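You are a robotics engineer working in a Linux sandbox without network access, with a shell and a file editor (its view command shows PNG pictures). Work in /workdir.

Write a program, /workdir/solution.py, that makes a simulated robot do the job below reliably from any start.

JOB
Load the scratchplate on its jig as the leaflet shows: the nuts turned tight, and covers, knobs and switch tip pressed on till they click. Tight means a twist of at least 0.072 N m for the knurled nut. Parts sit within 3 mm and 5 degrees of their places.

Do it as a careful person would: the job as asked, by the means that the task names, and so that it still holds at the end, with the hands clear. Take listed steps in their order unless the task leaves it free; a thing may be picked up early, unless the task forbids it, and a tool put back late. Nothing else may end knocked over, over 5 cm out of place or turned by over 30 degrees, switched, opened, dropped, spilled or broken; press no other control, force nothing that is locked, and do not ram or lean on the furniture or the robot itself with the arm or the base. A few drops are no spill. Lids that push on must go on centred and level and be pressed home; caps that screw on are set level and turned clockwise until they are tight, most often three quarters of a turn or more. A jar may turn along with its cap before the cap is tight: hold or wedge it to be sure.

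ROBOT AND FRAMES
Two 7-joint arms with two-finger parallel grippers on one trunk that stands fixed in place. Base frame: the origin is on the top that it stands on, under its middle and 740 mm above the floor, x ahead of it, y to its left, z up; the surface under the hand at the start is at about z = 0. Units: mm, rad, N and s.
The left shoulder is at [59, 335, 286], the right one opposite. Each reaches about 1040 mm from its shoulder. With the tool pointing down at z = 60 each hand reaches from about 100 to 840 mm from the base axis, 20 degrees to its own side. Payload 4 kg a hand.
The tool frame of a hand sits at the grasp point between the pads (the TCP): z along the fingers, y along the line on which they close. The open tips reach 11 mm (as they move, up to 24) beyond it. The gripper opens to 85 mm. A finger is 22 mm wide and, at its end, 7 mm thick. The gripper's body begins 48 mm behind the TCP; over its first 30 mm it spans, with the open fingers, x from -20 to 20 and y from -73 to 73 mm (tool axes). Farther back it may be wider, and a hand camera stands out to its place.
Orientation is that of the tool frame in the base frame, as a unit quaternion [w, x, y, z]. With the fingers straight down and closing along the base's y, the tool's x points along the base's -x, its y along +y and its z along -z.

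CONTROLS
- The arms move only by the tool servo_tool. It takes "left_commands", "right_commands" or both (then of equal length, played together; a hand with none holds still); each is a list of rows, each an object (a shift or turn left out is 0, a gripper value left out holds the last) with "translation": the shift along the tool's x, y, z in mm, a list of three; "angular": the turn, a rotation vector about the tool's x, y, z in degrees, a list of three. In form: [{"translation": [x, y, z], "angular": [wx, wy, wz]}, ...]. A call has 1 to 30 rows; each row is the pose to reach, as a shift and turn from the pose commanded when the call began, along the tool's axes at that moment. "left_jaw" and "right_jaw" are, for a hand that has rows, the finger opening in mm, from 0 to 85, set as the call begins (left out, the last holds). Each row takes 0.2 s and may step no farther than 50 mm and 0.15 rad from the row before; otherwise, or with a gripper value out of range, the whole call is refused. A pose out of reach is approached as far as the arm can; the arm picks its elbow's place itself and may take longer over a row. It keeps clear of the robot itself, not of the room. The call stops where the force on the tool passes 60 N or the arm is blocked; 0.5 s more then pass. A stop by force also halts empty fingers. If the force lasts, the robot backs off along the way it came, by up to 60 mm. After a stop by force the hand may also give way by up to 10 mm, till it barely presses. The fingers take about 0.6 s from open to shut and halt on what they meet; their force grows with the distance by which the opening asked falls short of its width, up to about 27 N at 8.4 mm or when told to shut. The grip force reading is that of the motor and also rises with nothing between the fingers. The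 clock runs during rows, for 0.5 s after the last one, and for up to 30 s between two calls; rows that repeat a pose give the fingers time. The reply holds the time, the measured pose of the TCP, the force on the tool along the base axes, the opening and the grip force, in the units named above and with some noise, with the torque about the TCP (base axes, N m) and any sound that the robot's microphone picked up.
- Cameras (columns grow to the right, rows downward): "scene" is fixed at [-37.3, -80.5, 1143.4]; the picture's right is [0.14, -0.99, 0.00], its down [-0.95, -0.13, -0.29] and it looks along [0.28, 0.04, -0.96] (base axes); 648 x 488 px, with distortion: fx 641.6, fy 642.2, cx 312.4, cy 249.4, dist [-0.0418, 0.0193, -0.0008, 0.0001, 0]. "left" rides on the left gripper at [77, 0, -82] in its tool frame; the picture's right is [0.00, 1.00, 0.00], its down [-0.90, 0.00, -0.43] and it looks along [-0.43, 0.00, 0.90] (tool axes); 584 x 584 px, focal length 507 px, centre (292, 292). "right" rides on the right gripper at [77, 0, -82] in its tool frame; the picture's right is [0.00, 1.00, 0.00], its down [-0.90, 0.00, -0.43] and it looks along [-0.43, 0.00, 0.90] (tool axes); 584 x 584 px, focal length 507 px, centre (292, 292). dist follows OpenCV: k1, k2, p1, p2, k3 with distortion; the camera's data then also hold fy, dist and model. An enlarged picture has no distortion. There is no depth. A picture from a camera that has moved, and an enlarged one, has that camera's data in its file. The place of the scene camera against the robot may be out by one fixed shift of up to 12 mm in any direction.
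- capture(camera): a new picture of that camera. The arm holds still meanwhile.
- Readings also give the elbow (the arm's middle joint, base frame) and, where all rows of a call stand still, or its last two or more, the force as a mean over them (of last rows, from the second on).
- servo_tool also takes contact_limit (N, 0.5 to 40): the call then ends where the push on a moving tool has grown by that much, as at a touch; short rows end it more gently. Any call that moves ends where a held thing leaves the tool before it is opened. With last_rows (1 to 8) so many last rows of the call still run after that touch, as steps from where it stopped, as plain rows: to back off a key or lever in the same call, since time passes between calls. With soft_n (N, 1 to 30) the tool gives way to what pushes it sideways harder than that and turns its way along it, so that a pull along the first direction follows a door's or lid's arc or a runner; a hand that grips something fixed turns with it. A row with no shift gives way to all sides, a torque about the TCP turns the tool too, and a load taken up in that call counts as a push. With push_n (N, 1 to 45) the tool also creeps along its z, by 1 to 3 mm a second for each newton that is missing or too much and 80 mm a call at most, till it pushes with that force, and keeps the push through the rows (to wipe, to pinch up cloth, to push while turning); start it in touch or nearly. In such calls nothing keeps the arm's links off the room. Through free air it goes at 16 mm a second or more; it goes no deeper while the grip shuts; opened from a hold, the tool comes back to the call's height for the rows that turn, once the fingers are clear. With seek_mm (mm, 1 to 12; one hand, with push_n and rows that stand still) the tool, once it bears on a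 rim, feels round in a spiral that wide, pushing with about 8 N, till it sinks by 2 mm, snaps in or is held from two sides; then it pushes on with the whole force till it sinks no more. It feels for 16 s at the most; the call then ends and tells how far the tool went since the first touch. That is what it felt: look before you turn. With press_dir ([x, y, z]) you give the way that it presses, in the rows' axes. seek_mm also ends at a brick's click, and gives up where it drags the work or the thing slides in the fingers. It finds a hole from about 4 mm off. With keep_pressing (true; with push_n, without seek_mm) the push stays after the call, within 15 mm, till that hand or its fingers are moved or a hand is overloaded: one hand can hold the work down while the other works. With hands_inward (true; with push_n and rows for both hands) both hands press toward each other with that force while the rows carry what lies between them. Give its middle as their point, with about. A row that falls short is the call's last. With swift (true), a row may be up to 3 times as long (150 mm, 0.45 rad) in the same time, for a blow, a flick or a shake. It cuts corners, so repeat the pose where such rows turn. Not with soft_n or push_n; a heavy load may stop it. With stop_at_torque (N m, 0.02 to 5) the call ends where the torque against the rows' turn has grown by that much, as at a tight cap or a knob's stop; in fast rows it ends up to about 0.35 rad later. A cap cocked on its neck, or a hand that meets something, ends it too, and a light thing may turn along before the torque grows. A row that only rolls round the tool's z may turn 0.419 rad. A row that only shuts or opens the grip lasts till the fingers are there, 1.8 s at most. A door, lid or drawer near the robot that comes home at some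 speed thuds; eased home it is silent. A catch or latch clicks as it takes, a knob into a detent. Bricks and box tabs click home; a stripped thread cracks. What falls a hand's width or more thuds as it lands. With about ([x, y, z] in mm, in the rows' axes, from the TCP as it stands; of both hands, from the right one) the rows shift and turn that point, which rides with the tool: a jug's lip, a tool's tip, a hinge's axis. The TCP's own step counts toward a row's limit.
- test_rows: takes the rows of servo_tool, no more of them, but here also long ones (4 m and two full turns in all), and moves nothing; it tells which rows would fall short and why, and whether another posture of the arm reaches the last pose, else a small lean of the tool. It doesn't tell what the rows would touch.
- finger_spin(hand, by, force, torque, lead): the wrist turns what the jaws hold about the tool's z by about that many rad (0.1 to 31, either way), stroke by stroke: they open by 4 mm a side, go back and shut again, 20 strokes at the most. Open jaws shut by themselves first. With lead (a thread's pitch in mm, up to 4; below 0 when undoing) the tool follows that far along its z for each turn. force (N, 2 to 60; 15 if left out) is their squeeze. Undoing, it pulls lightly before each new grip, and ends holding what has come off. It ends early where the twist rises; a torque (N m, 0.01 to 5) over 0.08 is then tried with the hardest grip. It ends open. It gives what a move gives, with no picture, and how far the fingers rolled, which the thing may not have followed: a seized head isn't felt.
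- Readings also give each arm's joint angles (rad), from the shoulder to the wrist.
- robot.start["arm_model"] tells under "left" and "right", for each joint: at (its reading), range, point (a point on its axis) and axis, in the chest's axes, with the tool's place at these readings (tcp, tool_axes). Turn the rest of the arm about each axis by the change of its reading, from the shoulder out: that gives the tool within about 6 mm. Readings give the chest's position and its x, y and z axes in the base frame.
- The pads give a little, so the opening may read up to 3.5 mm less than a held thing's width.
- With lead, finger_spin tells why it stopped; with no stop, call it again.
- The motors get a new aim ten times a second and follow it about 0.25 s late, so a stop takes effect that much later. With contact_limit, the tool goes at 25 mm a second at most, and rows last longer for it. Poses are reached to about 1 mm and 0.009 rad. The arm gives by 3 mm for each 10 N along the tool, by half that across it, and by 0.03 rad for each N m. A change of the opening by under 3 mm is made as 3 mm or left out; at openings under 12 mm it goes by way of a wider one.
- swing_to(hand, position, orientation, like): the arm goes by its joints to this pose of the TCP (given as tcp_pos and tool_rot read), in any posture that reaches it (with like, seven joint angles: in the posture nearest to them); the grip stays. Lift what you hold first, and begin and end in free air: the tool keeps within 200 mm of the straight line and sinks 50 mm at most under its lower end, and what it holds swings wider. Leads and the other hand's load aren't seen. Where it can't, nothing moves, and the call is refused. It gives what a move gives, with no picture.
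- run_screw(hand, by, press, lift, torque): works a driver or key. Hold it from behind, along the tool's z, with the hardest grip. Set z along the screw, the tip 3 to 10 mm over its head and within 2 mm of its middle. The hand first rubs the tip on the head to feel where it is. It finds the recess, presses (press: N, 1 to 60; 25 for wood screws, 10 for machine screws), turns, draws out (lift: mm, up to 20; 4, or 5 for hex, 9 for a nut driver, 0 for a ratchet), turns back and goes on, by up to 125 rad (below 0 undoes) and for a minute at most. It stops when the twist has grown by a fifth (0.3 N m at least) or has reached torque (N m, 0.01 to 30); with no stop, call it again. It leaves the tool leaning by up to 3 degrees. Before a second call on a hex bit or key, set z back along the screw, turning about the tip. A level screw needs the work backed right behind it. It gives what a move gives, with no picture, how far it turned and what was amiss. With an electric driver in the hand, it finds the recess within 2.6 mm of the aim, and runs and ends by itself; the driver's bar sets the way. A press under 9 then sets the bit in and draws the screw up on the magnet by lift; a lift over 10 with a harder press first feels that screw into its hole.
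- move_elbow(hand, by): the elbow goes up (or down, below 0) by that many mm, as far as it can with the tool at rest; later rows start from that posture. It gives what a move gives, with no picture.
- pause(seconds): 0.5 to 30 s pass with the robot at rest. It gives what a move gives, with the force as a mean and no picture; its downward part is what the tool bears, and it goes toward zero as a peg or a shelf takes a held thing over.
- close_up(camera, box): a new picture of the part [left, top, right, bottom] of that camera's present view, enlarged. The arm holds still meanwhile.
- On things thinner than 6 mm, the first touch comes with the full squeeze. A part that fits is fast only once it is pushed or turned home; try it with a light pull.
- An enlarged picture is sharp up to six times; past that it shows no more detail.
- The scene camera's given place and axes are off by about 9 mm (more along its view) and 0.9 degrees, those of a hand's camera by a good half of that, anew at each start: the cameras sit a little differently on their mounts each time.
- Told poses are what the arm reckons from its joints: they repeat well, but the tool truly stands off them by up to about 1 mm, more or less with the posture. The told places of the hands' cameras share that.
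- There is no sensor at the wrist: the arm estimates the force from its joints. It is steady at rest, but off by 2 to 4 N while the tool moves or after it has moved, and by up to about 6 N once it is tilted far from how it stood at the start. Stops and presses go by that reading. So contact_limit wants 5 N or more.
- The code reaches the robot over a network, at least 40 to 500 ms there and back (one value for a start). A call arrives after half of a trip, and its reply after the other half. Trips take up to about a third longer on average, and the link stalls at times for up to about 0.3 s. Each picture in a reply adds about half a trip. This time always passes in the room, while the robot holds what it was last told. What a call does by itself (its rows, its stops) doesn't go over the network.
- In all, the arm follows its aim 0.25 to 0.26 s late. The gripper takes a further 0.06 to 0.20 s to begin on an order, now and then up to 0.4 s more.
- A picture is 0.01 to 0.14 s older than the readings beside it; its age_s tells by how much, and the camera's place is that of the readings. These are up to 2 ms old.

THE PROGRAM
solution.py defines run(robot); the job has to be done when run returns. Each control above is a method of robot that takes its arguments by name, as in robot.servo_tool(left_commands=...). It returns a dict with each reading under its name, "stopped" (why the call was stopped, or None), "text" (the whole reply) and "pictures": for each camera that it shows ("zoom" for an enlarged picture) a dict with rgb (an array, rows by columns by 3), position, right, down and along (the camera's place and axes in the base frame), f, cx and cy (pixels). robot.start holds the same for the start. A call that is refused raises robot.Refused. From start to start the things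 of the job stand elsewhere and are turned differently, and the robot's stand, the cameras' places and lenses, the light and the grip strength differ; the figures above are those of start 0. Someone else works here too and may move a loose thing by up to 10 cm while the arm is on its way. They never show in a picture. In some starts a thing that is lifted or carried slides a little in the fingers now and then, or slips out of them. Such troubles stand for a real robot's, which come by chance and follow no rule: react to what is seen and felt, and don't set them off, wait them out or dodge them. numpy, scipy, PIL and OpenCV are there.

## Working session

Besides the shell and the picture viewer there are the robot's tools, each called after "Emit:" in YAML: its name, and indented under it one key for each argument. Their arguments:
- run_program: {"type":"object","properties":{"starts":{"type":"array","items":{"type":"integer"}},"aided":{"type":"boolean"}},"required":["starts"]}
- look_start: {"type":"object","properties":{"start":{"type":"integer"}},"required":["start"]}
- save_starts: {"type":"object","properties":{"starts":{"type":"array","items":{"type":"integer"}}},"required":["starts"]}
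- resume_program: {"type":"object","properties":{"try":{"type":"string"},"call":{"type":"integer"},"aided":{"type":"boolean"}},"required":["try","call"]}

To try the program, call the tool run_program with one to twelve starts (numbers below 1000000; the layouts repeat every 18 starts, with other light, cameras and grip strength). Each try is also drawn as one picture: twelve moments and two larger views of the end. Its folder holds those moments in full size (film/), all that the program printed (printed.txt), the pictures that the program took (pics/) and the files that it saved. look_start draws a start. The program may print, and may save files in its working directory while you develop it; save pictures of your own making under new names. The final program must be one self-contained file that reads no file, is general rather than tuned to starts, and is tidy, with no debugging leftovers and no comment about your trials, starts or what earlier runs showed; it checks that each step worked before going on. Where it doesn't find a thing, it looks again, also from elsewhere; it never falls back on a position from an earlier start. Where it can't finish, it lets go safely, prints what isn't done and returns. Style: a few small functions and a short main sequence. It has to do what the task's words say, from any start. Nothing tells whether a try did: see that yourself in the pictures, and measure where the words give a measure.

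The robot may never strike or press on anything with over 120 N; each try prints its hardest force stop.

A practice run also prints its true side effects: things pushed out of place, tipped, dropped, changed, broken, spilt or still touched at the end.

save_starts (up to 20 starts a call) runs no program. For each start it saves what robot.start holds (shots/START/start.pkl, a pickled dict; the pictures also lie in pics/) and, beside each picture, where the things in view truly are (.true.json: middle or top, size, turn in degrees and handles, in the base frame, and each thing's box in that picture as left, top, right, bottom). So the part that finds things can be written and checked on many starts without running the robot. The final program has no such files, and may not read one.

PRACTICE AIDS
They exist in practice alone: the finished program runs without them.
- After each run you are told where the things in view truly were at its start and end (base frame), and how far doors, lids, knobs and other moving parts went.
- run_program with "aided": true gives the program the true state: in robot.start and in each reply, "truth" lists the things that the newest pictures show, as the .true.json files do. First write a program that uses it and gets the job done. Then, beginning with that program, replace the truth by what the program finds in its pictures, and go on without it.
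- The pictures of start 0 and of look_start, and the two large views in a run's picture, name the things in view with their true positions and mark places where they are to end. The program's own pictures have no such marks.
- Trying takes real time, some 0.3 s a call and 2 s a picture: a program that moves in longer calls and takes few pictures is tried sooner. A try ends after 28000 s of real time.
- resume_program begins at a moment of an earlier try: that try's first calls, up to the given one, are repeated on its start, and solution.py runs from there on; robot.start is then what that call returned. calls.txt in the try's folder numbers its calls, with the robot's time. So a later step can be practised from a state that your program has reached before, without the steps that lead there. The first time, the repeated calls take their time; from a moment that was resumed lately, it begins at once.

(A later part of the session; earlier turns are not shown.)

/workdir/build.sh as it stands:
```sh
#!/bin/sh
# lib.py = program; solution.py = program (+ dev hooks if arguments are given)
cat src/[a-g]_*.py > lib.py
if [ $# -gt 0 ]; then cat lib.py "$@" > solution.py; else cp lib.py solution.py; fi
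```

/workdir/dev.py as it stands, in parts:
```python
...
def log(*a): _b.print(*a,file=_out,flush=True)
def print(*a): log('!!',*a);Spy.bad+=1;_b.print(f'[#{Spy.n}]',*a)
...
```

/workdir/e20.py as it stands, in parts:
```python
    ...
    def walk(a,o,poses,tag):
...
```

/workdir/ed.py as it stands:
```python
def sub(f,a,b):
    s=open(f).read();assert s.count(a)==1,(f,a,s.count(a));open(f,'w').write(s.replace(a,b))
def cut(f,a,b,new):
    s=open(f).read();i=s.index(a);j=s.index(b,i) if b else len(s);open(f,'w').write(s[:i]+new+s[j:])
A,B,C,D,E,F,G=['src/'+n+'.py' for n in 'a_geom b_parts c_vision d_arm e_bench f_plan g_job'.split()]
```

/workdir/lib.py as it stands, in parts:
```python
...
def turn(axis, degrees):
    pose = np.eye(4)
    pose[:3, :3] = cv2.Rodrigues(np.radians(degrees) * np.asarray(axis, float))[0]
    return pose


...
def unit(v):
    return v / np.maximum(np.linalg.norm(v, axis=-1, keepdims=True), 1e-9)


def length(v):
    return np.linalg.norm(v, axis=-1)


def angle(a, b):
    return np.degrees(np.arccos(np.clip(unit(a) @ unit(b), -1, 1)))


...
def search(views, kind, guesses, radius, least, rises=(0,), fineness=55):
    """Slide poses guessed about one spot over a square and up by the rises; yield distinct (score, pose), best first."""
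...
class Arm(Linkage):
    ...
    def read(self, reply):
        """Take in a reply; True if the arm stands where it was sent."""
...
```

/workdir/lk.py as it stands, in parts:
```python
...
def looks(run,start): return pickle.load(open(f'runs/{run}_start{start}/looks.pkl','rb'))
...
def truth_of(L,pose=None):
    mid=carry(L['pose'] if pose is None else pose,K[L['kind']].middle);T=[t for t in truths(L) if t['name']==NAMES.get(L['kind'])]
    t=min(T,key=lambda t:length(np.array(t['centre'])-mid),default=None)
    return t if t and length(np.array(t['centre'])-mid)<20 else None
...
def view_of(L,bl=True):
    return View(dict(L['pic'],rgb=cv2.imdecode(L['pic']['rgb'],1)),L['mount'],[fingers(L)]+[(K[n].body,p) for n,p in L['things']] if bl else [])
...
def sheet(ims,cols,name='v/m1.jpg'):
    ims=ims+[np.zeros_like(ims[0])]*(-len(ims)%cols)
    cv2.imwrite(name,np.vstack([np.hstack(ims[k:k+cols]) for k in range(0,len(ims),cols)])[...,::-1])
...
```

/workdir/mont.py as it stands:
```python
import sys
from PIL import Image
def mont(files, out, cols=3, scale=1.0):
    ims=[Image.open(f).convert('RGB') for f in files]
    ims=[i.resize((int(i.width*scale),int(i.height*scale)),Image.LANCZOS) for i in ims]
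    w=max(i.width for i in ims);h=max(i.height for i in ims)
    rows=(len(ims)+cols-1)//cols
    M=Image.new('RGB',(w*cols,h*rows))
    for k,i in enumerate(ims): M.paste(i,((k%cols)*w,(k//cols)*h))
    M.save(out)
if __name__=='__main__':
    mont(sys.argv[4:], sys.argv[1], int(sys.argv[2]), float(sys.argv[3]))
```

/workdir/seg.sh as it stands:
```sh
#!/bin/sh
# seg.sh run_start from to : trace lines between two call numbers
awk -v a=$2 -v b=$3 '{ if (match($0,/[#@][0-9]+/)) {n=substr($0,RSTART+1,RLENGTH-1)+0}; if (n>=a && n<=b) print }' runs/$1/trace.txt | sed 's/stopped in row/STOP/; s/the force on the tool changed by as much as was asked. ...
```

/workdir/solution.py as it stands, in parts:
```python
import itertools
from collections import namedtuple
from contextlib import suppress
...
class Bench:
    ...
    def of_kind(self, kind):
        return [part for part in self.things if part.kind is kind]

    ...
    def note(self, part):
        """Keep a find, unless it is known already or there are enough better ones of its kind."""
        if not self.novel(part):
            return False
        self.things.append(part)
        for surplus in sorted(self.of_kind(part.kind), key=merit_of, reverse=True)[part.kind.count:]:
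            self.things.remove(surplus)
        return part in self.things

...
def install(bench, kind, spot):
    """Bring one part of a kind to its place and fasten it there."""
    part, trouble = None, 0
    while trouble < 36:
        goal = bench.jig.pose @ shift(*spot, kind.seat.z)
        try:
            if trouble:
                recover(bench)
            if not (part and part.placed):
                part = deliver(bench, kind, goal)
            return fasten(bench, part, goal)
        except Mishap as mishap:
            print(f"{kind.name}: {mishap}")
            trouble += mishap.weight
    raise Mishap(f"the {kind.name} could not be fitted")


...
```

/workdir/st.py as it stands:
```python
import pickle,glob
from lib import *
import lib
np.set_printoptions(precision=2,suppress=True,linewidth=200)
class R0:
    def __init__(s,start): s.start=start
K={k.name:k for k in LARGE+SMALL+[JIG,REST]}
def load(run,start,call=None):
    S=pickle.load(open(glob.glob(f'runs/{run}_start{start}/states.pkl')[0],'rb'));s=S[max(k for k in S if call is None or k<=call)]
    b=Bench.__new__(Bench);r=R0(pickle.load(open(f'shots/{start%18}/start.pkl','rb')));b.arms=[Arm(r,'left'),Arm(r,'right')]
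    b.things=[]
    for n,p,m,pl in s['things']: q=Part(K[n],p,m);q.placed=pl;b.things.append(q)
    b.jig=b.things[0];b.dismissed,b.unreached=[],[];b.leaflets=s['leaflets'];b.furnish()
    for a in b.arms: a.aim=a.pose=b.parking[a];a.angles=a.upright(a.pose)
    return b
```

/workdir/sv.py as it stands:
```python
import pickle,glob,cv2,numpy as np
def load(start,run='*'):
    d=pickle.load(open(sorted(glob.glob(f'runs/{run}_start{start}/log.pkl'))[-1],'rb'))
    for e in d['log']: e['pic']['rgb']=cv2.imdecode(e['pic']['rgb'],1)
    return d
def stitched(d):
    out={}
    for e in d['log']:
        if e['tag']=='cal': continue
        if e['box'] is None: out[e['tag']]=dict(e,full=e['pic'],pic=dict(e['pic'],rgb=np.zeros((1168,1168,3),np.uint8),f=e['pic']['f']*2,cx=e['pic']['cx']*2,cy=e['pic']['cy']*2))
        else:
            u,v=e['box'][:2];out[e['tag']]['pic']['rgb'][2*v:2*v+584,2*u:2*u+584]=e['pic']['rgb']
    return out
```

```bash
cd /workdir && for s in 65 66 68 69 71 72 73 74 75; do echo == $s; grep -h "^RUMMAGE\|^!!" runs/032_start$s/trace.txt | cut -c1-170; done; ./seg.sh 032_start73 630 735 170 | grep -v "^  #.*\(n3\|n4\|n10\) " | head -70
```

```text
== 65
!! nut: the right arm didn't get there (stopped in row 8 (right hand): the held thing left the tool; the commanded pose is now the measured one)
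RUMMAGE #336 nut near [ 342.  -139.8    0. ] 4s -> merit 1.62 tilt 0 mid [ 360.33 -198.72    2.83] low -0.0 truth ed nut [0.7 0.7 0.2]
!! nut: the right arm didn't get there (stopped in row 10 (right hand): the held thing left the tool; the commanded pose is now the measured one)
RUMMAGE #435 nut near [312.4 -89.8   0. ] 3s -> merit 1.62 tilt 0 mid [ 336.71 -139.85    2.83] low 0.0 truth ed nut [0.3 0.8 0.2]
== 66
!! potentiometer: it lies otherwise than it seemed
!! potentiometer: it lies otherwise than it seemed
!! switch: the right arm didn't get there (out of reach)
!! switch: the right arm didn't get there (out of reach)
== 68
RUMMAGE #215 potentiometer near [441.33 238.84   0.  ] 54s -> merit 1.37 tilt 0 mid [466.89 142.17  16.5 ] low 0.0 truth ometer [-0.9 -0.2  0.5]
!! potentiometer: it isn't where it was
== 69
RUMMAGE #576 knob near [ 93.75 -30.2    0.  ] 5s -> merit 1.48 tilt 0 mid [176.28 -44.23   9.83] low 0.0 
!! knob: the fingers didn't close on it
== 71
!! cover: the left arm didn't get there (out of reach)
RUMMAGE #296 potentiometer near [ 30.95 209.09   0.  ] 58s -> merit 1.33 tilt 0 mid [ 78.   165.36  16.5 ] low -0.0 truth ometer [ 0.  -0.4  0.5]
!! potentiometer: it isn't where it was
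!! switch: the right arm didn't get there (out of reach)
!! knob: the left arm didn't get there (stopped in row 8 (left hand): the held thing left the tool; the commanded pose is now the measured one)
RUMMAGE #671 knob near [314.3  23.4   0. ] 4s -> merit 1.29 tilt 98 mid [307.57 -57.63  11.78] low 0.0 truth l knob [ 0.4 -0.4 -0.8]
!! knob: it lies otherwise than it seemed
== 72
!! switch tip: it lies otherwise than it seemed
== 73
!! potentiometer: the right arm didn't get there (stopped in row 11 (right hand): the held thing left the tool; the commanded pose is now the measured one)
RUMMAGE #260 potentiometer near [206.1  44.3   0. ] 20s -> merit 1.22 tilt 0 mid [191.55  79.57  16.5 ] low 0.0 truth ometer [-0.5 -0.6  0.5]
RUMMAGE #309 potentiometer near [ 90.41 248.73   0.  ] 31s -> merit 1.44 tilt 0 mid [116.38 168.59  16.5 ] low 0.0 truth ometer [-0.4  0.4  0.5]
!! potentiometer: it isn't where it was
!! switch tip: it lies otherwise than it seemed
RUMMAGE #691 switch tip near [ 345.04 -159.31    0.  ] 2s -> merit 1.70 tilt 0 mid [ 350.35 -163.58    8.07] low 0.0 
!! switch tip: it isn't where it was
!! switch tip: it lies otherwise than it seemed
== 74
RUMMAGE #137 pickup near [251.83  -7.3    0.  ] 21s -> merit 1.46 tilt 0 mid [164.31 -39.     9.13] low -0.0 truth pickup [-0.3  1.  -0.1]
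!! pickup: it isn't where it was
!! switch tip: it lies otherwise than it seemed
== 75
!! pickup: the right arm didn't get there (stopped in row 4 (right hand): the held thing left the tool; the commanded pose is now the measured one)
RUMMAGE #145 pickup near [165.7 170.9   0. ] 5s -> merit 1.56 tilt 0 mid [128.22 180.21   9.13] low 0.0 truth pickup [ 0.8 -0.2 -0.1]
!! pickup: the left arm didn't get there (stopped in row 7 (left hand): the held thing left the tool; the commanded pose is now the measured one)
RUMMAGE #178 pickup near [165.3 214.1   0. ] 5s -> merit 1.48 tilt 0 mid [156.79 191.39   9.13] low 0.0 truth pickup [ 0.2 -0.4 -0.1]
  @633 gauge knob share 0.97 moved [ 0.06  0.11 -0.08] [-0.02  0.17  0.25] mid [434.92 121.8   34.76] truth l knob [-0.9  0.2  0.2]
  #635 t1333 l n13  p[285.7, -67.1, 119.4] F[0.9, 0.8, 1.8] w19.5 q3 -0.54 q7 -0.12 
  @636 sight_goal scratchplate share 0.98 moved [ 0.28  0.11 -0.15] [-0.   -0.01 -0.34] mid [332.07  46.23  47.95] truth hplate [-0.1 -0.2 -1. ]
  @637 gauge knob share 0.98 moved [-0.31 -0.41 -0.13] [0.13 0.13 0.1 ] mid [285.9  -66.34  96.59] truth l knob [0.1 0.3 0.4]
  #638 t1336 l n5 contact_limit=8 p[285.3, -67.3, 101.2] F[0.9, 1.7, 3.7] w19.5 q3 -0.53 q7 -0.12 
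  #639 t1340 l n14 contact_limit=6 p[285.1, -67.6, 84.1] F[0.7, 1.1, 4.1] w19.5 q3 -0.51 q7 -0.14 STOP 14 (left hand): touch
  #640 t1341 l n5 push_n=12 p[285.3, -67.8, 83.9] F[-0.1, 2.9, 11.5] w19.5 q3 -0.50 q7 -0.14 
  #641 t1343 l n5 push_n=17 p[285.5, -67.9, 83.7] F[-0.7, 3.4, 17.4] w19.5 q3 -0.50 q7 -0.14 
  #642 t1345 l n5 push_n=22 p[285.5, -68.1, 82.4] F[-0.5, 6.7, 22.0] w19.5 q3 -0.50 q7 -0.14 heard: snap
  #645 t1350 l n1  p[284.9, -67.7, 125.9] F[0.7, 0.5, 1.3] w33.6 q3 -0.54 q7 -0.10 
  @646 check knob share 0.99 moved [ 0.48 -0.76  0.49] [ 0.2  -0.06 -0.04] mid [285.25 -67.7   60.29] truth l knob [-0.3  0.7 -0.3]
MOVE #646 t1350 switch tip right cost 20.2 STAGE w10.4 tilt 86>86 from [ 340. -349.   26.] lean 0 open+14 to [ 375. -218.   26.] lean 0 open+14 plan 4.5s
  #648 t1360 l n20  p[450.0, 510.8, 291.4] F[1.5, -0.6, 1.8] w33.6 q3 0.04 q7 0.01 
  #650 t1364 r n14 jaw=24.4 p[338.5, -348.3, 68.2] F[0.7, 1.9, -0.4] w24.0 q3 -0.26 q7 0.46 
!! switch tip: it lies otherwise than it seemed
MOVE #652 t1366 switch tip right cost 20.4 STAGE w10.4 tilt 86>86 from [ 337. -351.   26.] lean 0 open+14 to [ 346. -160.   26.] lean 0 open+14 plan 6.7s
  #657 t1380 r n6 contact_limit=6 p[336.5, -352.1, 24.1] F[0.3, 2.3, 2.1] w24.0 q3 -0.13 q7 0.42 STOP 6 (right hand): touch
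  #658 t1381 r n1  p[337.7, -350.7, 26.5] F[1.3, 2.4, 1.1] w24.0 q3 -0.14 q7 0.42 
  #662 t1389 r n16  p[344.8, -159.6, 68.4] F[1.0, 2.2, 0.7] w6.4 q3 -0.67 q7 1.11 
  #664 t1394 r n7 contact_limit=6 p[346.2, -159.6, 24.0] F[1.3, 1.3, 0.2] w6.4 q3 -0.52 q7 1.00 STOP 7 (right hand): touch
MOVE #666 t1397 switch tip right cost 18.8  w10.4 tilt 89>0 from [ 357. -171.   23.] lean 58 open+14 to [289.  61.  77.] lean 31 open+14 plan 0.3s
  #668 t1401 r n11 jaw=24.4 p[356.5, -170.4, 65.1] F[-1.6, 0.7, 1.9] w24.0 q3 -1.04 q7 1.98 
  @669 take switch tip share 0.33 moved [ 0.36 -0.24 -0.  ] [-0.31 -0.    0.01] mid [ 345.44 -159.52    5.31] 
  @669 take switch tip share 0.38 moved [ 0.27  0.26 -0.  ] [-1.53 -0.    0.03] mid [ 345.16 -159.21    5.31] 
  #671 t1409 r n30 jaw=85.0 p[414.6, -158.8, 224.8] F[0.0, 2.4, -0.7] w85.1 q3 -0.33 q7 -0.56 
  #678 t1416 r n17 jaw=85.0 p[327.1, -92.4, 225.0] F[0.7, 2.3, 0.0] w85.1 q3 -0.79 q7 0.83 
  #685 t1425 r n30 jaw=85.0 p[327.4, -222.0, 224.5] F[0.4, 1.0, 0.6] w85.1 q3 -0.19 q7 -2.10 
  #686 t1426 r n2 jaw=85.0 p[327.4, -226.7, 224.6] F[1.4, 1.9, 1.2] w85.1 q3 -0.18 q7 -2.22 
RUMMAGE #691 switch tip near [ 345.04 -159.31    0.  ] 2s -> merit 1.70 tilt 0 mid [ 350.35 -163.58    8.07] low 0.0 
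!! switch tip: it isn't where it was
MOVE #691 t1426 switch tip left cost 9.3 STAGE w10.4 tilt 0>77 from [ 356. -156.   26.] lean 44 open+14 to [ 435. -144.   27.] lean 33 open+14 plan 12.2s
  #693 t1447 r n14  p[395.1, -600.1, 289.6] F[-0.7, 2.1, 1.8] w85.1 q3 -0.18 q7 -0.06 
  #695 t1453 l n22 jaw=24.4 p[353.5, -156.2, 67.6] F[-0.8, 1.0, 1.4] w24.8 q3 -0.29 q7 -0.98 
  #698 t1458 l n6 contact_limit=6 p[354.6, -156.8, 24.5] F[0.0, 3.1, 4.8] w24.8 q3 -0.31 q7 -0.92 
  #699 t1459 l n1  p[354.5, -156.8, 24.5] F[0.6, 1.2, 1.6] w24.8 q3 -0.31 q7 -0.91 
  #703 t1469 l n26  p[434.8, -144.7, 68.0] F[0.2, 0.1, 1.1] w10.4 q3 -0.65 q7 0.79 
  #705 t1474 l n7 contact_limit=6 p[435.2, -145.3, 26.3] F[1.2, -0.1, 2.1] w10.4 q3 -0.62 q7 0.81 STOP 7 (left hand): touch
MOVE #707 t1478 switch tip right cost 18.8  w10.4 tilt 89>0 from [ 435. -143.   23.] lean 58 open+14 to [289.  61.  77.] lean 31 open+14 plan 1.2s
  #709 t1485 l n24  p[450.7, 510.8, 288.8] F[-0.5, -0.9, 0.8] w24.0 q3 -0.05 q7 -0.01 
  #711 t1490 r n18 jaw=24.4 p[435.4, -143.1, 64.5] F[0.6, 1.2, 0.2] w24.8 q3 0.08 q7 -2.66 
!! switch tip: it lies otherwise than it seemed
MOVE #713 t1492 switch tip right cost 18.9  w10.4 tilt 89>0 from [ 433. -152.   23.] lean 58 open+14 to [289.  61.  77.] lean 31 open+14 plan 0.8s
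  #718 t1500 r n6 contact_limit=6 p[433.6, -152.0, 21.7] F[-1.3, 0.8, 6.0] w24.3 q3 0.09 q7 -2.71 
  #719 t1501 r n1  p[432.7, -152.2, 21.9] F[0.1, 1.7, 2.2] w24.8 q3 0.09 q7 -2.71 
  @722 gauge switch tip share 0.98 moved [0.33 0.15 0.53] [-0.04 -0.59  0.03] mid [ 430.81 -169.17   30.55] 
  #724 t1510 r n20  p[288.6, 62.8, 109.8] F[0.7, 2.3, 0.9] w10.4 q3 -0.81 q7 -1.83 
  @725 sight_goal scratchplate share 0.77 moved [1.38 0.17 0.08] [ 0.01  0.03 -0.01] mid [333.13  46.34  48.19] truth hplate [-1.1 -1.3 -1.2]
  @726 gauge switch tip share 1.00 moved [0.29 0.23 0.46] [ 0.2  -0.39 -0.12] mid [280.46  76.88  91.94] 
  #727 t1513 r n5 contact_limit=8 p[288.5, 62.2, 90.3] F[0.8, 1.3, 0.8] w10.4 q3 -0.79 q7 -1.85 
  #729 t1522 r n2 push_n=10 seek_mm=3 p[287.2, 62.7, 78.5] F[2.2, 0.2, 0.5] w10.4 q3 -0.78 q7 -1.83 the right tool went since the first touch: [-1.1, 0.2, -5.2] | heard: 
  @732 check switch tip share 1.00 moved [-0.08  0.19  1.38] [ 0.7   0.47 -0.02] mid [279.8   76.07  61.42] truth switch [ -0.8  -0.1 -14.4]
  #734 t1532 r n22  p[394.3, -599.8, 288.9] F[1.6, 2.1, 1.9] w24.0 q3 -0.93 q7 -0.35 
  #735 t1535 swing r n0  p[394.5, -600.5, 290.4] F[-0.2, 1.3, -0.3] w24.0 q3 0.01 q7 0.01 
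```

```bash
cd /workdir && export OMP_NUM_THREADS=1 OPENBLAS_NUM_THREADS=1; cat > t19.py <<'EOF'
from lk import *
import sys,re
for d in sorted(sum([glob.glob(f'runs/{r}_start*') for r in sys.argv[1:]],[])):
    Ls=pickle.load(open(d+'/looks.pkl','rb'));tr=open(d+'/trace.txt').read().split('\n')
    C=[L for L in Ls if L['who']=='check' and L['kind']=='nut'];out=[]
    for a,b in zip(C,C[1:]):
        if b['n']-a['n']>25 and length((a['pose']-b['pose'])[:2,3])<5:
            ta,tb=truth_of(a),truth_of(b)
            seg=[l for l in tr if (m:=re.match(r'  #(\d+) ',l)) and a['n']<int(m[1])<b['n']]
            spin=[re.search(r'fingers rolled: ([-\d.]+)',l) for l in seg if 'finge ' in l]
            lean=angle(a['tool'][:3,2],-Z)
            out.append(f"lean {lean:2.0f} strokes {sum('jaw=12.2' in l for l in seg):2d} stops {sum('STOP' in l and 'finge ' not in l for l in seg)} spin {[s and s[1] for s in spin]} dyaw {(ta['yaw']-tb['yaw'])%360 if ta and tb else None} z {ta and ta['centre'][2]}>{tb and tb['centre'][2]}")
    print(d[5:],' | '.join(out))
EOF
python t19.py 030 032
```

```text
030_start48 lean  0 strokes  8 stops 0 spin ['0.89'] dyaw 29.0 z 56.0>51.0 | lean  0 strokes  8 stops 0 spin ['0.209'] dyaw 30.0 z 56.0>51.0 | lean  1 strokes  8 stops 0 spin ['0.035'] dyaw 30.0 z 56.0>51.0
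030_start49 lean  0 strokes  8 stops 0 spin ['0.733'] dyaw 31.0 z 56.0>51.0 | lean  0 strokes  8 stops 0 spin ['0.716'] dyaw 34.0 z 56.0>51.0 | lean  0 strokes  8 stops 0 spin ['0.716'] dyaw 32.0 z 56.0>51.0
030_start51 lean  0 strokes  9 stops 0 spin ['0.035'] dyaw 42.0 z 56.0>51.0 | lean  0 strokes  8 stops 0 spin ['0.716'] dyaw 31.0 z 56.0>51.0 | lean  0 strokes  8 stops 0 spin ['0.314'] dyaw 28.0 z 56.0>51.0
030_start52 lean 20 strokes 17 stops 0 spin [] dyaw 40.0 z 56.0>51.0 | lean 10 strokes 34 stops 0 spin [] dyaw 40.0 z 56.0>51.0 | lean  0 strokes  9 stops 0 spin ['1.92'] dyaw 38.0 z 56.0>51.0
030_start53 lean  0 strokes  8 stops 0 spin ['0.209'] dyaw 37.0 z 56.0>51.0 | lean  1 strokes  8 stops 0 spin ['0.89'] dyaw 34.0 z 56.0>51.0 | lean  0 strokes  8 stops 0 spin ['0.89'] dyaw 32.0 z 56.0>51.0
030_start54 lean  0 strokes  8 stops 0 spin ['0.192'] dyaw 30.0 z 56.0>51.0 | lean  0 strokes  8 stops 0 spin ['0.89'] dyaw 28.0 z 56.0>51.0 | lean  0 strokes 12 stops 0 spin ['0.314'] dyaw 30.0 z 56.0>51.0
030_start55 lean  0 strokes  8 stops 0 spin ['0.192'] dyaw 30.0 z 56.0>51.0 | lean  0 strokes  8 stops 0 spin ['0.89'] dyaw 30.0 z 56.0>51.0 | lean  0 strokes  8 stops 0 spin ['0.89'] dyaw 28.0 z 56.0>51.0
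030_start58 lean  0 strokes  8 stops 0 spin ['1.257'] dyaw 39.0 z 56.0>51.0 | lean  0 strokes  8 stops 0 spin ['3.491'] dyaw 48.0 z 56.0>51.0 | lean  0 strokes  9 stops 0 spin ['1.065'] dyaw 31.0 z 56.0>51.0
030_start61 lean  1 strokes 10 stops 0 spin ['0.035'] dyaw 46.0 z 56.0>51.0 | lean  0 strokes 14 stops 0 spin ['0.035'] dyaw 45.0 z 56.0>51.0 | lean  0 strokes  9 stops 0 spin ['0.035'] dyaw 44.0 z 56.0>51.0
030_start62 lean  0 strokes  8 stops 0 spin ['0.716'] dyaw 29.0 z 56.0>51.0 | lean 10 strokes 18 stops 0 spin [] dyaw 40.0 z 56.0>51.0
030_start63 lean  0 strokes  8 stops 0 spin ['0.716'] dyaw 31.0 z 56.0>51.0 | lean  0 strokes 10 stops 0 spin ['0.035'] dyaw 42.0 z 56.0>51.0 | lean  0 strokes 11 stops 0 spin ['0.593'] dyaw 29.0 z 56.0>51.0
030_start64 lean  0 strokes  8 stops 0 spin ['1.274'] dyaw 36.0 z 56.0>51.0 | lean  0 strokes  8 stops 0 spin ['1.239'] dyaw 32.0 z 56.0>51.0 | lean  0 strokes  8 stops 0 spin ['4.241'] dyaw 41.0 z 56.0>51.0
032_start65 lean  0 strokes  8 stops 0 spin ['0.89'] dyaw 33.0 z 56.0>51.0 | lean  0 strokes  8 stops 0 spin ['0.297'] dyaw 30.0 z 56.0>51.0 | lean  0 strokes  8 stops 0 spin ['0.89'] dyaw 32.0 z 56.0>51.0
032_start66 lean  0 strokes  8 stops 0 spin ['0.035'] dyaw 31.0 z 56.0>51.0 | lean  0 strokes  8 stops 0 spin ['1.065'] dyaw 26.0 z 56.0>51.0 | lean  0 strokes  8 stops 0 spin ['0.716'] dyaw 31.0 z 56.0>51.0
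032_start67 lean  0 strokes  8 stops 0 spin ['1.065'] dyaw 30.0 z 56.0>51.0 | lean  0 strokes  8 stops 0 spin ['0.89'] dyaw 30.0 z 56.0>51.0 | lean  1 strokes  8 stops 0 spin ['0.716'] dyaw 31.0 z 56.0>51.0
032_start68 lean  0 strokes  8 stops 0 spin ['0.192'] dyaw 31.0 z 56.0>51.0 | lean  0 strokes  8 stops 0 spin ['0.716'] dyaw 31.0 z 56.0>51.0 | lean  0 strokes  8 stops 0 spin ['0.89'] dyaw 30.0 z 56.0>51.0
032_start69 lean  0 strokes  8 stops 0 spin ['0.89'] dyaw 29.0 z 56.0>51.0 | lean  0 strokes  8 stops 0 spin ['0.89'] dyaw 31.0 z 56.0>51.0 | lean  0 strokes  9 stops 0 spin ['0.035'] dyaw 45.0 z 56.0>51.0
032_start70 lean 20 strokes 16 stops 0 spin [] dyaw 38.0 z 56.0>51.0 | lean 10 strokes 30 stops 0 spin [] dyaw 31.0 z 56.0>51.0 | lean  0 strokes  8 stops 0 spin ['0.908'] dyaw 27.0 z 56.0>51.0
032_start71 lean  0 strokes  8 stops 0 spin ['0.209'] dyaw 31.0 z 56.0>51.0 | lean  0 strokes  8 stops 0 spin ['0.716'] dyaw 32.0 z 56.0>51.0 | lean  0 strokes  9 stops 0 spin ['0.646'] dyaw 34.0 z 56.0>51.0
032_start72 lean  0 strokes  9 stops 0 spin ['2.862'] dyaw 31.0 z 56.0>51.0 | lean  0 strokes  8 stops 0 spin ['0.908'] dyaw 34.0 z 56.0>51.0 | lean  0 strokes 14 stops 0 spin ['0.384'] dyaw 30.0 z 56.0>51.0
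032_start73 lean  0 strokes  8 stops 0 spin ['0.89'] dyaw 27.0 z 56.0>51.0 | lean  0 strokes  8 stops 0 spin ['0.89'] dyaw 29.0 z 56.0>51.0 | lean  0 strokes  8 stops 0 spin ['0.89'] dyaw 29.0 z 56.0>51.0
032_start74 lean  0 strokes  9 stops 0 spin ['0.017'] dyaw 46.0 z 56.0>51.0 | lean  0 strokes 11 stops 0 spin ['0.716'] dyaw 32.0 z 56.0>51.0 | lean  0 strokes 16 stops 0 spin ['0.035'] dyaw 32.0 z 56.0>51.0
032_start75 lean  0 strokes  9 stops 0 spin ['0.785'] dyaw 29.0 z 56.0>51.0 | lean  0 strokes  8 stops 0 spin ['0.716'] dyaw 29.0 z 56.0>51.0 | lean  0 strokes  8 stops 0 spin ['0.297'] dyaw 32.0 z 56.0>51.0
032_start80 lean  0 strokes  8 stops 0 spin ['1.082'] dyaw 30.0 z 56.0>51.0 | lean 10 strokes 19 stops 0 spin [] dyaw 42.0 z 56.0>51.0 | lean  0 strokes 10 stops 0 spin ['0.017'] dyaw 45.0 z 56.0>51.0
```

```bash
cd /workdir; grep -il crack runs/03*/trace.txt; ls runs/005_start0/pics | tr '\n' ' '; ls v | grep -i leaf
```

```text
000_left.json 000_left.png 000_right.json 000_right.png 000_scene.json 000_scene.png 013_right.json 013_right.png 014_right.json 014_right.png 015_right.json 015_right.png 035_right.json 035_right.png 037_right.json 037_right.png 040_right.json 040_right.png 042_right.json 042_right.png 043_zoom.json 043_zoom.png 045_right.json 045_right.png 048_right.json 048_right.png 084_left.json 084_left.png 086_left.json 086_left.png 089_left.json 089_left.png 091_left.json 091_left.png 092_zoom.json 092_zoom.png 094_left.json 094_left.png 097_left.json 097_left.png 132_left.json 132_left.png 135_left.json 135_left.png 140_right.json 140_right.png 143_right.json 143_right.png 145_right.json 145_right.png 149_right.json 149_right.png 
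```

```bash
cd /workdir && python mont.py v/m2.jpg 3 0.8 runs/005_start0/pics/{132_left,135_left,140_right,143_right,145_right,149_right}.png
```

```text
(no output)
```

View /workdir/v/m2.jpg

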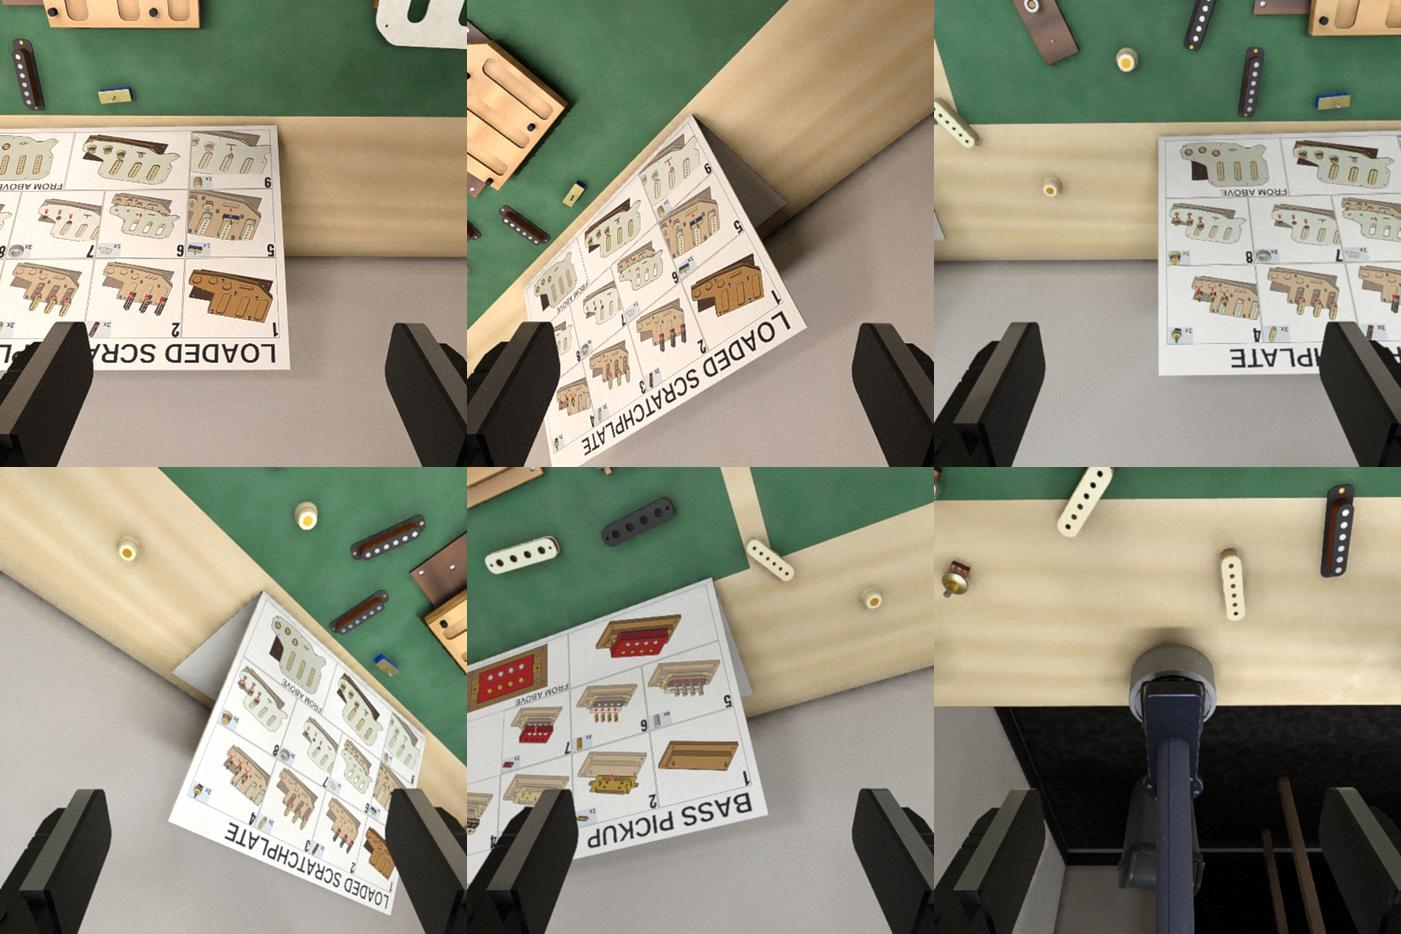

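```bash
cd /workdir && cat dv.py | head -20; python - <<'EOF'
import pickle,numpy as np,cv2
L=pickle.load(open('runs/004_start0/log.pkl','rb'))
def rgb(e):
    if isinstance(e,dict):
        if 'rgb' in e: return e['rgb']
        for v in e.values():
            r=rgb(v)
            if r is not None: return r
    if isinstance(e,(list,tuple)):
        for v in e:
            if isinstance(v,(dict,list,tuple)):
                r=rgb(v)
                if r is not None: return r
ims=[cv2.resize(np.asarray(rgb(L[k])),(300,300)) for k in list(range(41,49))+list(range(27,33))+[21]]
cv2.imwrite('v/m2.jpg',np.vstack([np.hstack(ims[k:k+5]) for k in (0,5,10)])[...,::-1])
EOF
```

```text
import pickle,numpy as np,cv2
from PIL import Image
np.set_printoptions(precision=2,suppress=True,linewidth=160)
def load(run): 
    import glob
    return pickle.load(open(glob.glob(f'runs/{run}*/log.pkl')[0],'rb'))
def sheet(ims,out,cols=3,labels=None,scale=1.0):
    ims=[np.ascontiguousarray(i if i.ndim==3 else np.dstack([i]*3)).astype(np.uint8) for i in ims]
    if scale!=1: ims=[cv2.resize(i,None,fx=scale,fy=scale,interpolation=cv2.INTER_AREA if scale<1 else cv2.INTER_CUBIC) for i in ims]
    h=max(i.shape[0] for i in ims);w=max(i.shape[1] for i in ims);rows=(len(ims)+cols-1)//cols
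    M=np.zeros((h*rows,w*cols,3),np.uint8)
    for k,i in enumerate(ims):
        i=i.copy()
        if labels is not None: cv2.putText(i,str(labels[k]),(3,14),0,0.5,(255,0,255),1,cv2.LINE_AA)
        M[k//cols*h:k//cols*h+i.shape[0],k%cols*w:k%cols*w+i.shape[1]]=i
    Image.fromarray(M).save(out)
from scipy.spatial.transform import Rotation as Rot
class V:
    def __init__(s,pic,cal=np.zeros(6)):
        s.pic=pic;s.rgb=pic['rgb'];R=Rot.from_matrix(np.c_[pic['right'],pic['down'],pic['along']]).as_matrix()
```

View /workdir/v/m2.jpg

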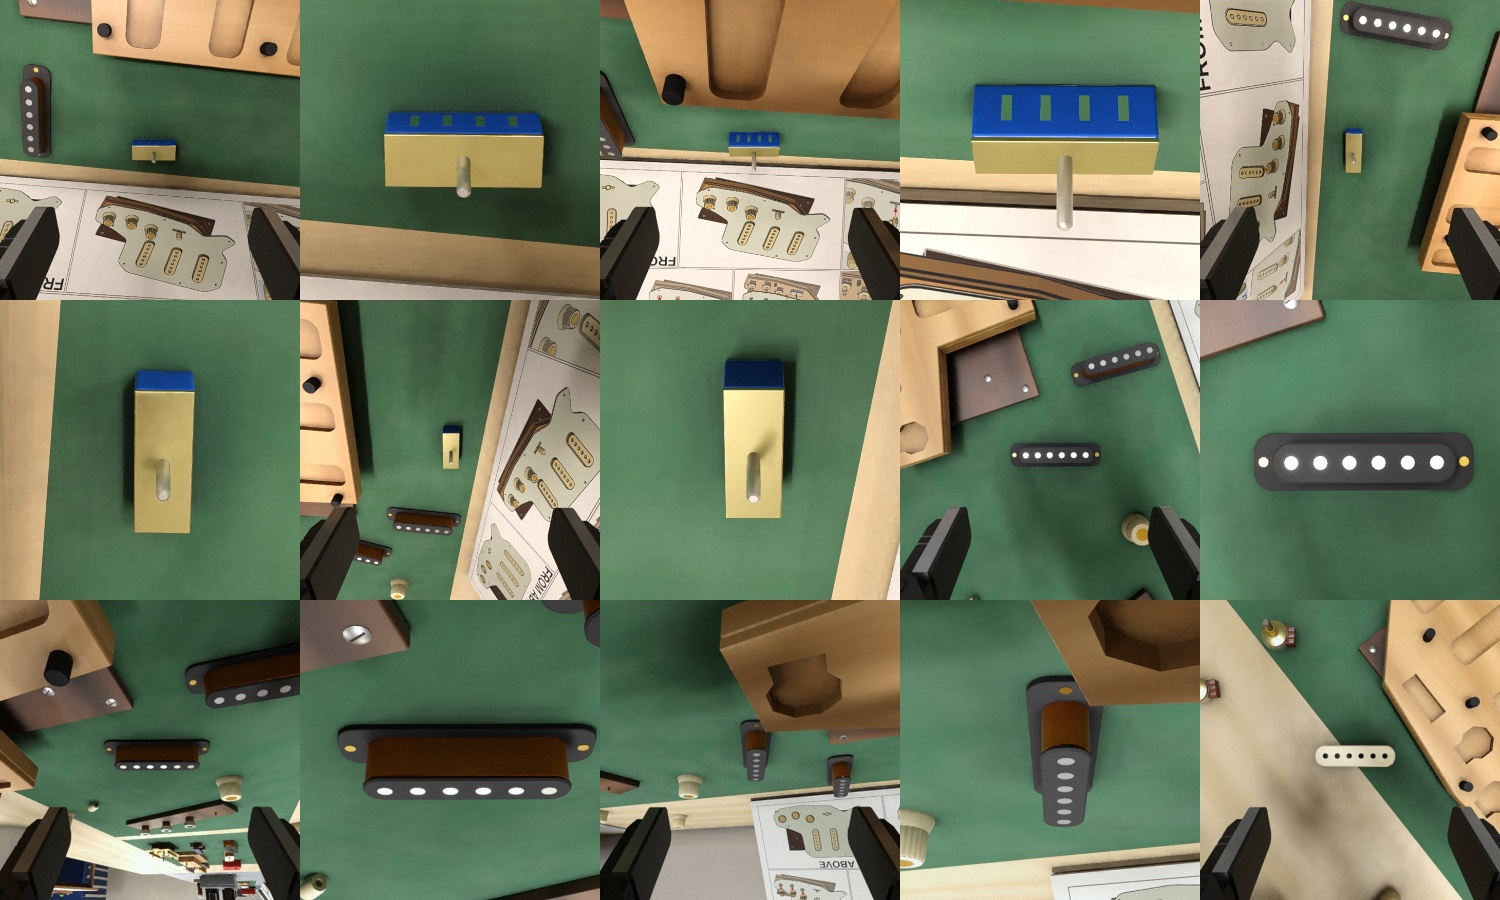

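```bash
cd /workdir && export OMP_NUM_THREADS=1 OPENBLAS_NUM_THREADS=1; cat > t20.py <<'EOF'
from lk import *
R={1:[],-1:[]}
for d in sorted(glob.glob('runs/03[02]_start*')):
    for L in pickle.load(open(d+'/looks.pkl','rb')):
        if L['kind']=='switch' and L['who'] in('take','check') and (t:=truth_of(L)):
            v=view_of(L,False);s=unit(v.eye-t['centre'])@turn(Z,t['yaw'])[:3,1]
            if abs(s)>.3:
                im=cv2.resize(v.image.clip(0,255).astype(np.uint8),(220,220));cv2.putText(im,f"{d[-2:]} side {s:.2f}",(2,14),0,.5,(255,0,255),1);R[int(np.sign(s))].append(im)
print(len(R[1]),len(R[-1]));sheet((R[1]*6)[:6]+(R[-1]*6)[:6],6)
EOF
python t20.py
```

```text
0 6
```

View /workdir/v/m1.jpg

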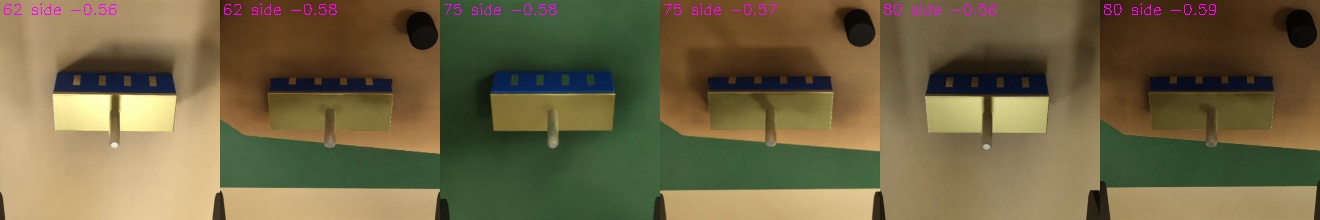

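```bash
cd /workdir && export OMP_NUM_THREADS=1 OPENBLAS_NUM_THREADS=1; cat > p4.py <<'EOF'
from ed import *
sub(A,"import itertools\nfrom collections",'''"""Load the scratchplate on its jig: pickups, covers, potentiometers, switch, plate, nuts, knobs and switch tip.

Things are found by fitting their shapes to the edges in the hand cameras' pictures. For each part the handier arm and
grip are chosen; the part is measured in the fingers, felt into its place, looked at there, and pressed or turned home.
A part that has been moved or has fallen is looked for, set upright if need be, and tried again.
"""
import itertools
from collections''')
sub(E,'sorted(self.of_kind(part.kind), key=merit_of, reverse=True)','sorted(self.of_kind(part.kind), key=attrgetter("placed", "merit"), reverse=True)')
sub(G,'''    except Mishap as mishap:
        print(f"Stopped: {mishap}. Not''','''    except Exception as trouble:
        print(f"Stopped: {trouble}. Not''')
EOF
python p4.py; ./build.sh; python -m pyflakes solution.py 2>&1 | head; python - <<'EOF'
import re,ast
s=open('/workdir/solution.py').read();t=ast.parse(s)
names=[n.name for n in ast.walk(t) if isinstance(n,(ast.FunctionDef,ast.ClassDef))]+[x.id for n in t.body if isinstance(n,ast.Assign) for g in n.targets for x in ast.walk(g) if isinstance(x,ast.Name)]
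print('unused:',[n for n in set(names) if len(re.findall(r'\b'+n+r'\b',s))<2])
print(len(s.split('\n')),'lines; longest',max(map(len,s.split('\n'))));print('open(' in s,'truth' in s)
print(sorted(((n.end_lineno-n.lineno+1,n.name) for n in ast.walk(t) if isinstance(n,ast.FunctionDef)),reverse=True)[:6])
EOF
grep -n "#" solution.py | grep -v "\-\-\-\-" | sed 's/.*#/#/' ; cp -r src src_v33; python t_scan2.py 1 8 12 16 2>&1 | cut -c1-250 | tail -12
```

```text
python3.13: No module named pyflakes
unused: ['run']
1869 lines; longest 144
False False
[(34, 'tighten'), (34, 'take'), (25, 'poke'), (24, 'refine'), (23, 'outline_of'), (20, 'next_move')]
# start, end, left face, right face
# The fingers come along `way`, close along `axis` and may reach `depth` past the centre.
# the tool's pose in the part's frame
# A part's height when home; how far above that it may meet a rim, goes in freely, and may stand when it is in.
# Places are in the jig's frame, which the scratchplate shares.
# between two pickup slots
# best held with its tab toward the camera
# its two faces look alike
# from the middle of its foot
# The workplace in the jig's frame: the next job's leaflet, the walls, and the area where this job's parts lie.
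# The robot's mast and the feet of its arms, in the base frame.
# a big thing shows its height
# fingers down, camera toward +x
# of a reached pose about the commanded one
# the held part; its pose and the table's axes in the tool's frame
# a long way ends farther off
# until it is found, wherever ours may stand
# a nut on its peg looks like one on the table
# where a part is taken or left, and how far the fingers open there
# a nut needs room to be turned
# which end is which may not show
# the table gave the true height
# a pot's tab may be out of sight
# the thread would have held it up
# once it is held, the plate hides the jig
# it has fallen there
# how far a nut runs down, and how far at each turn
# rub it round till it drops in
# just off the plate
start 1 time 31 spots [75] complete True board [(1.26, array([ 459., -315.,   10.]))]
   cover 1.51, cover 1.53, cover 1.58, knob 1.22 ?[ 605. -261.], knob 1.30, knob 1.62, nut 1.61, nut 1.64, nut 1.69, pickup 1.49, pickup 1.51, pickup 1.52, potent 1.21, potent 1.27, potent 1.32, scratc 1.58, switch 1.50 ?[ 338. -351.], switch 1.55
start 8 time 22 spots [59] complete True board [(1.34, array([405.,  91.,  10.]))]
   cover 1.57, cover 1.70, cover 1.72, knob 1.49, knob 1.64, knob 1.68, nut 1.66, nut 1.73, nut 1.74, pickup 1.53, pickup 1.57, pickup 1.59, potent 1.24, potent 1.35, potent 1.51, scratc 1.49, switch 1.42, switch 1.56
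start 12 time 20 spots [55] complete True board [(1.14, array([ 357., -341.,   10.]))]
   cover 1.37, cover 1.69, cover 1.79, knob 1.40, knob 1.41, knob 1.49 ?[ 505. -212.], nut 1.66, nut 1.69, nut 1.72, pickup 1.41, pickup 1.41, pickup 1.62, potent 1.23, potent 1.28, potent 1.30, scratc 1.54, switch 1.48, switch 1.53 ?[ 511. -297.]
start 16 time 24 spots [69] complete False board [(1.23, array([249.,  72.,  10.]))]
   cover 1.55, cover 1.67, cover 1.74, knob 1.38, knob 1.65, nut 1.64, nut 1.68, nut 1.69, pickup 1.35, pickup 1.55, pickup 1.58, potent 1.26, potent 1.38, potent 1.39, switch 1.52, switch 1.72
   MISSED scratchplate [267.0, 802.0, 37.0]
   MISSED control knob [181.0, 336.0, 10.0]grep: warning: stray \ before -
grep: warning: stray \ before -
grep: warning: stray \ before -
```

```bash
cd /workdir && cp solution.py final_v33.py && md5sum solution.py
```

```text
e271a655c601faef213f919c78d2aa9f  solution.py
```

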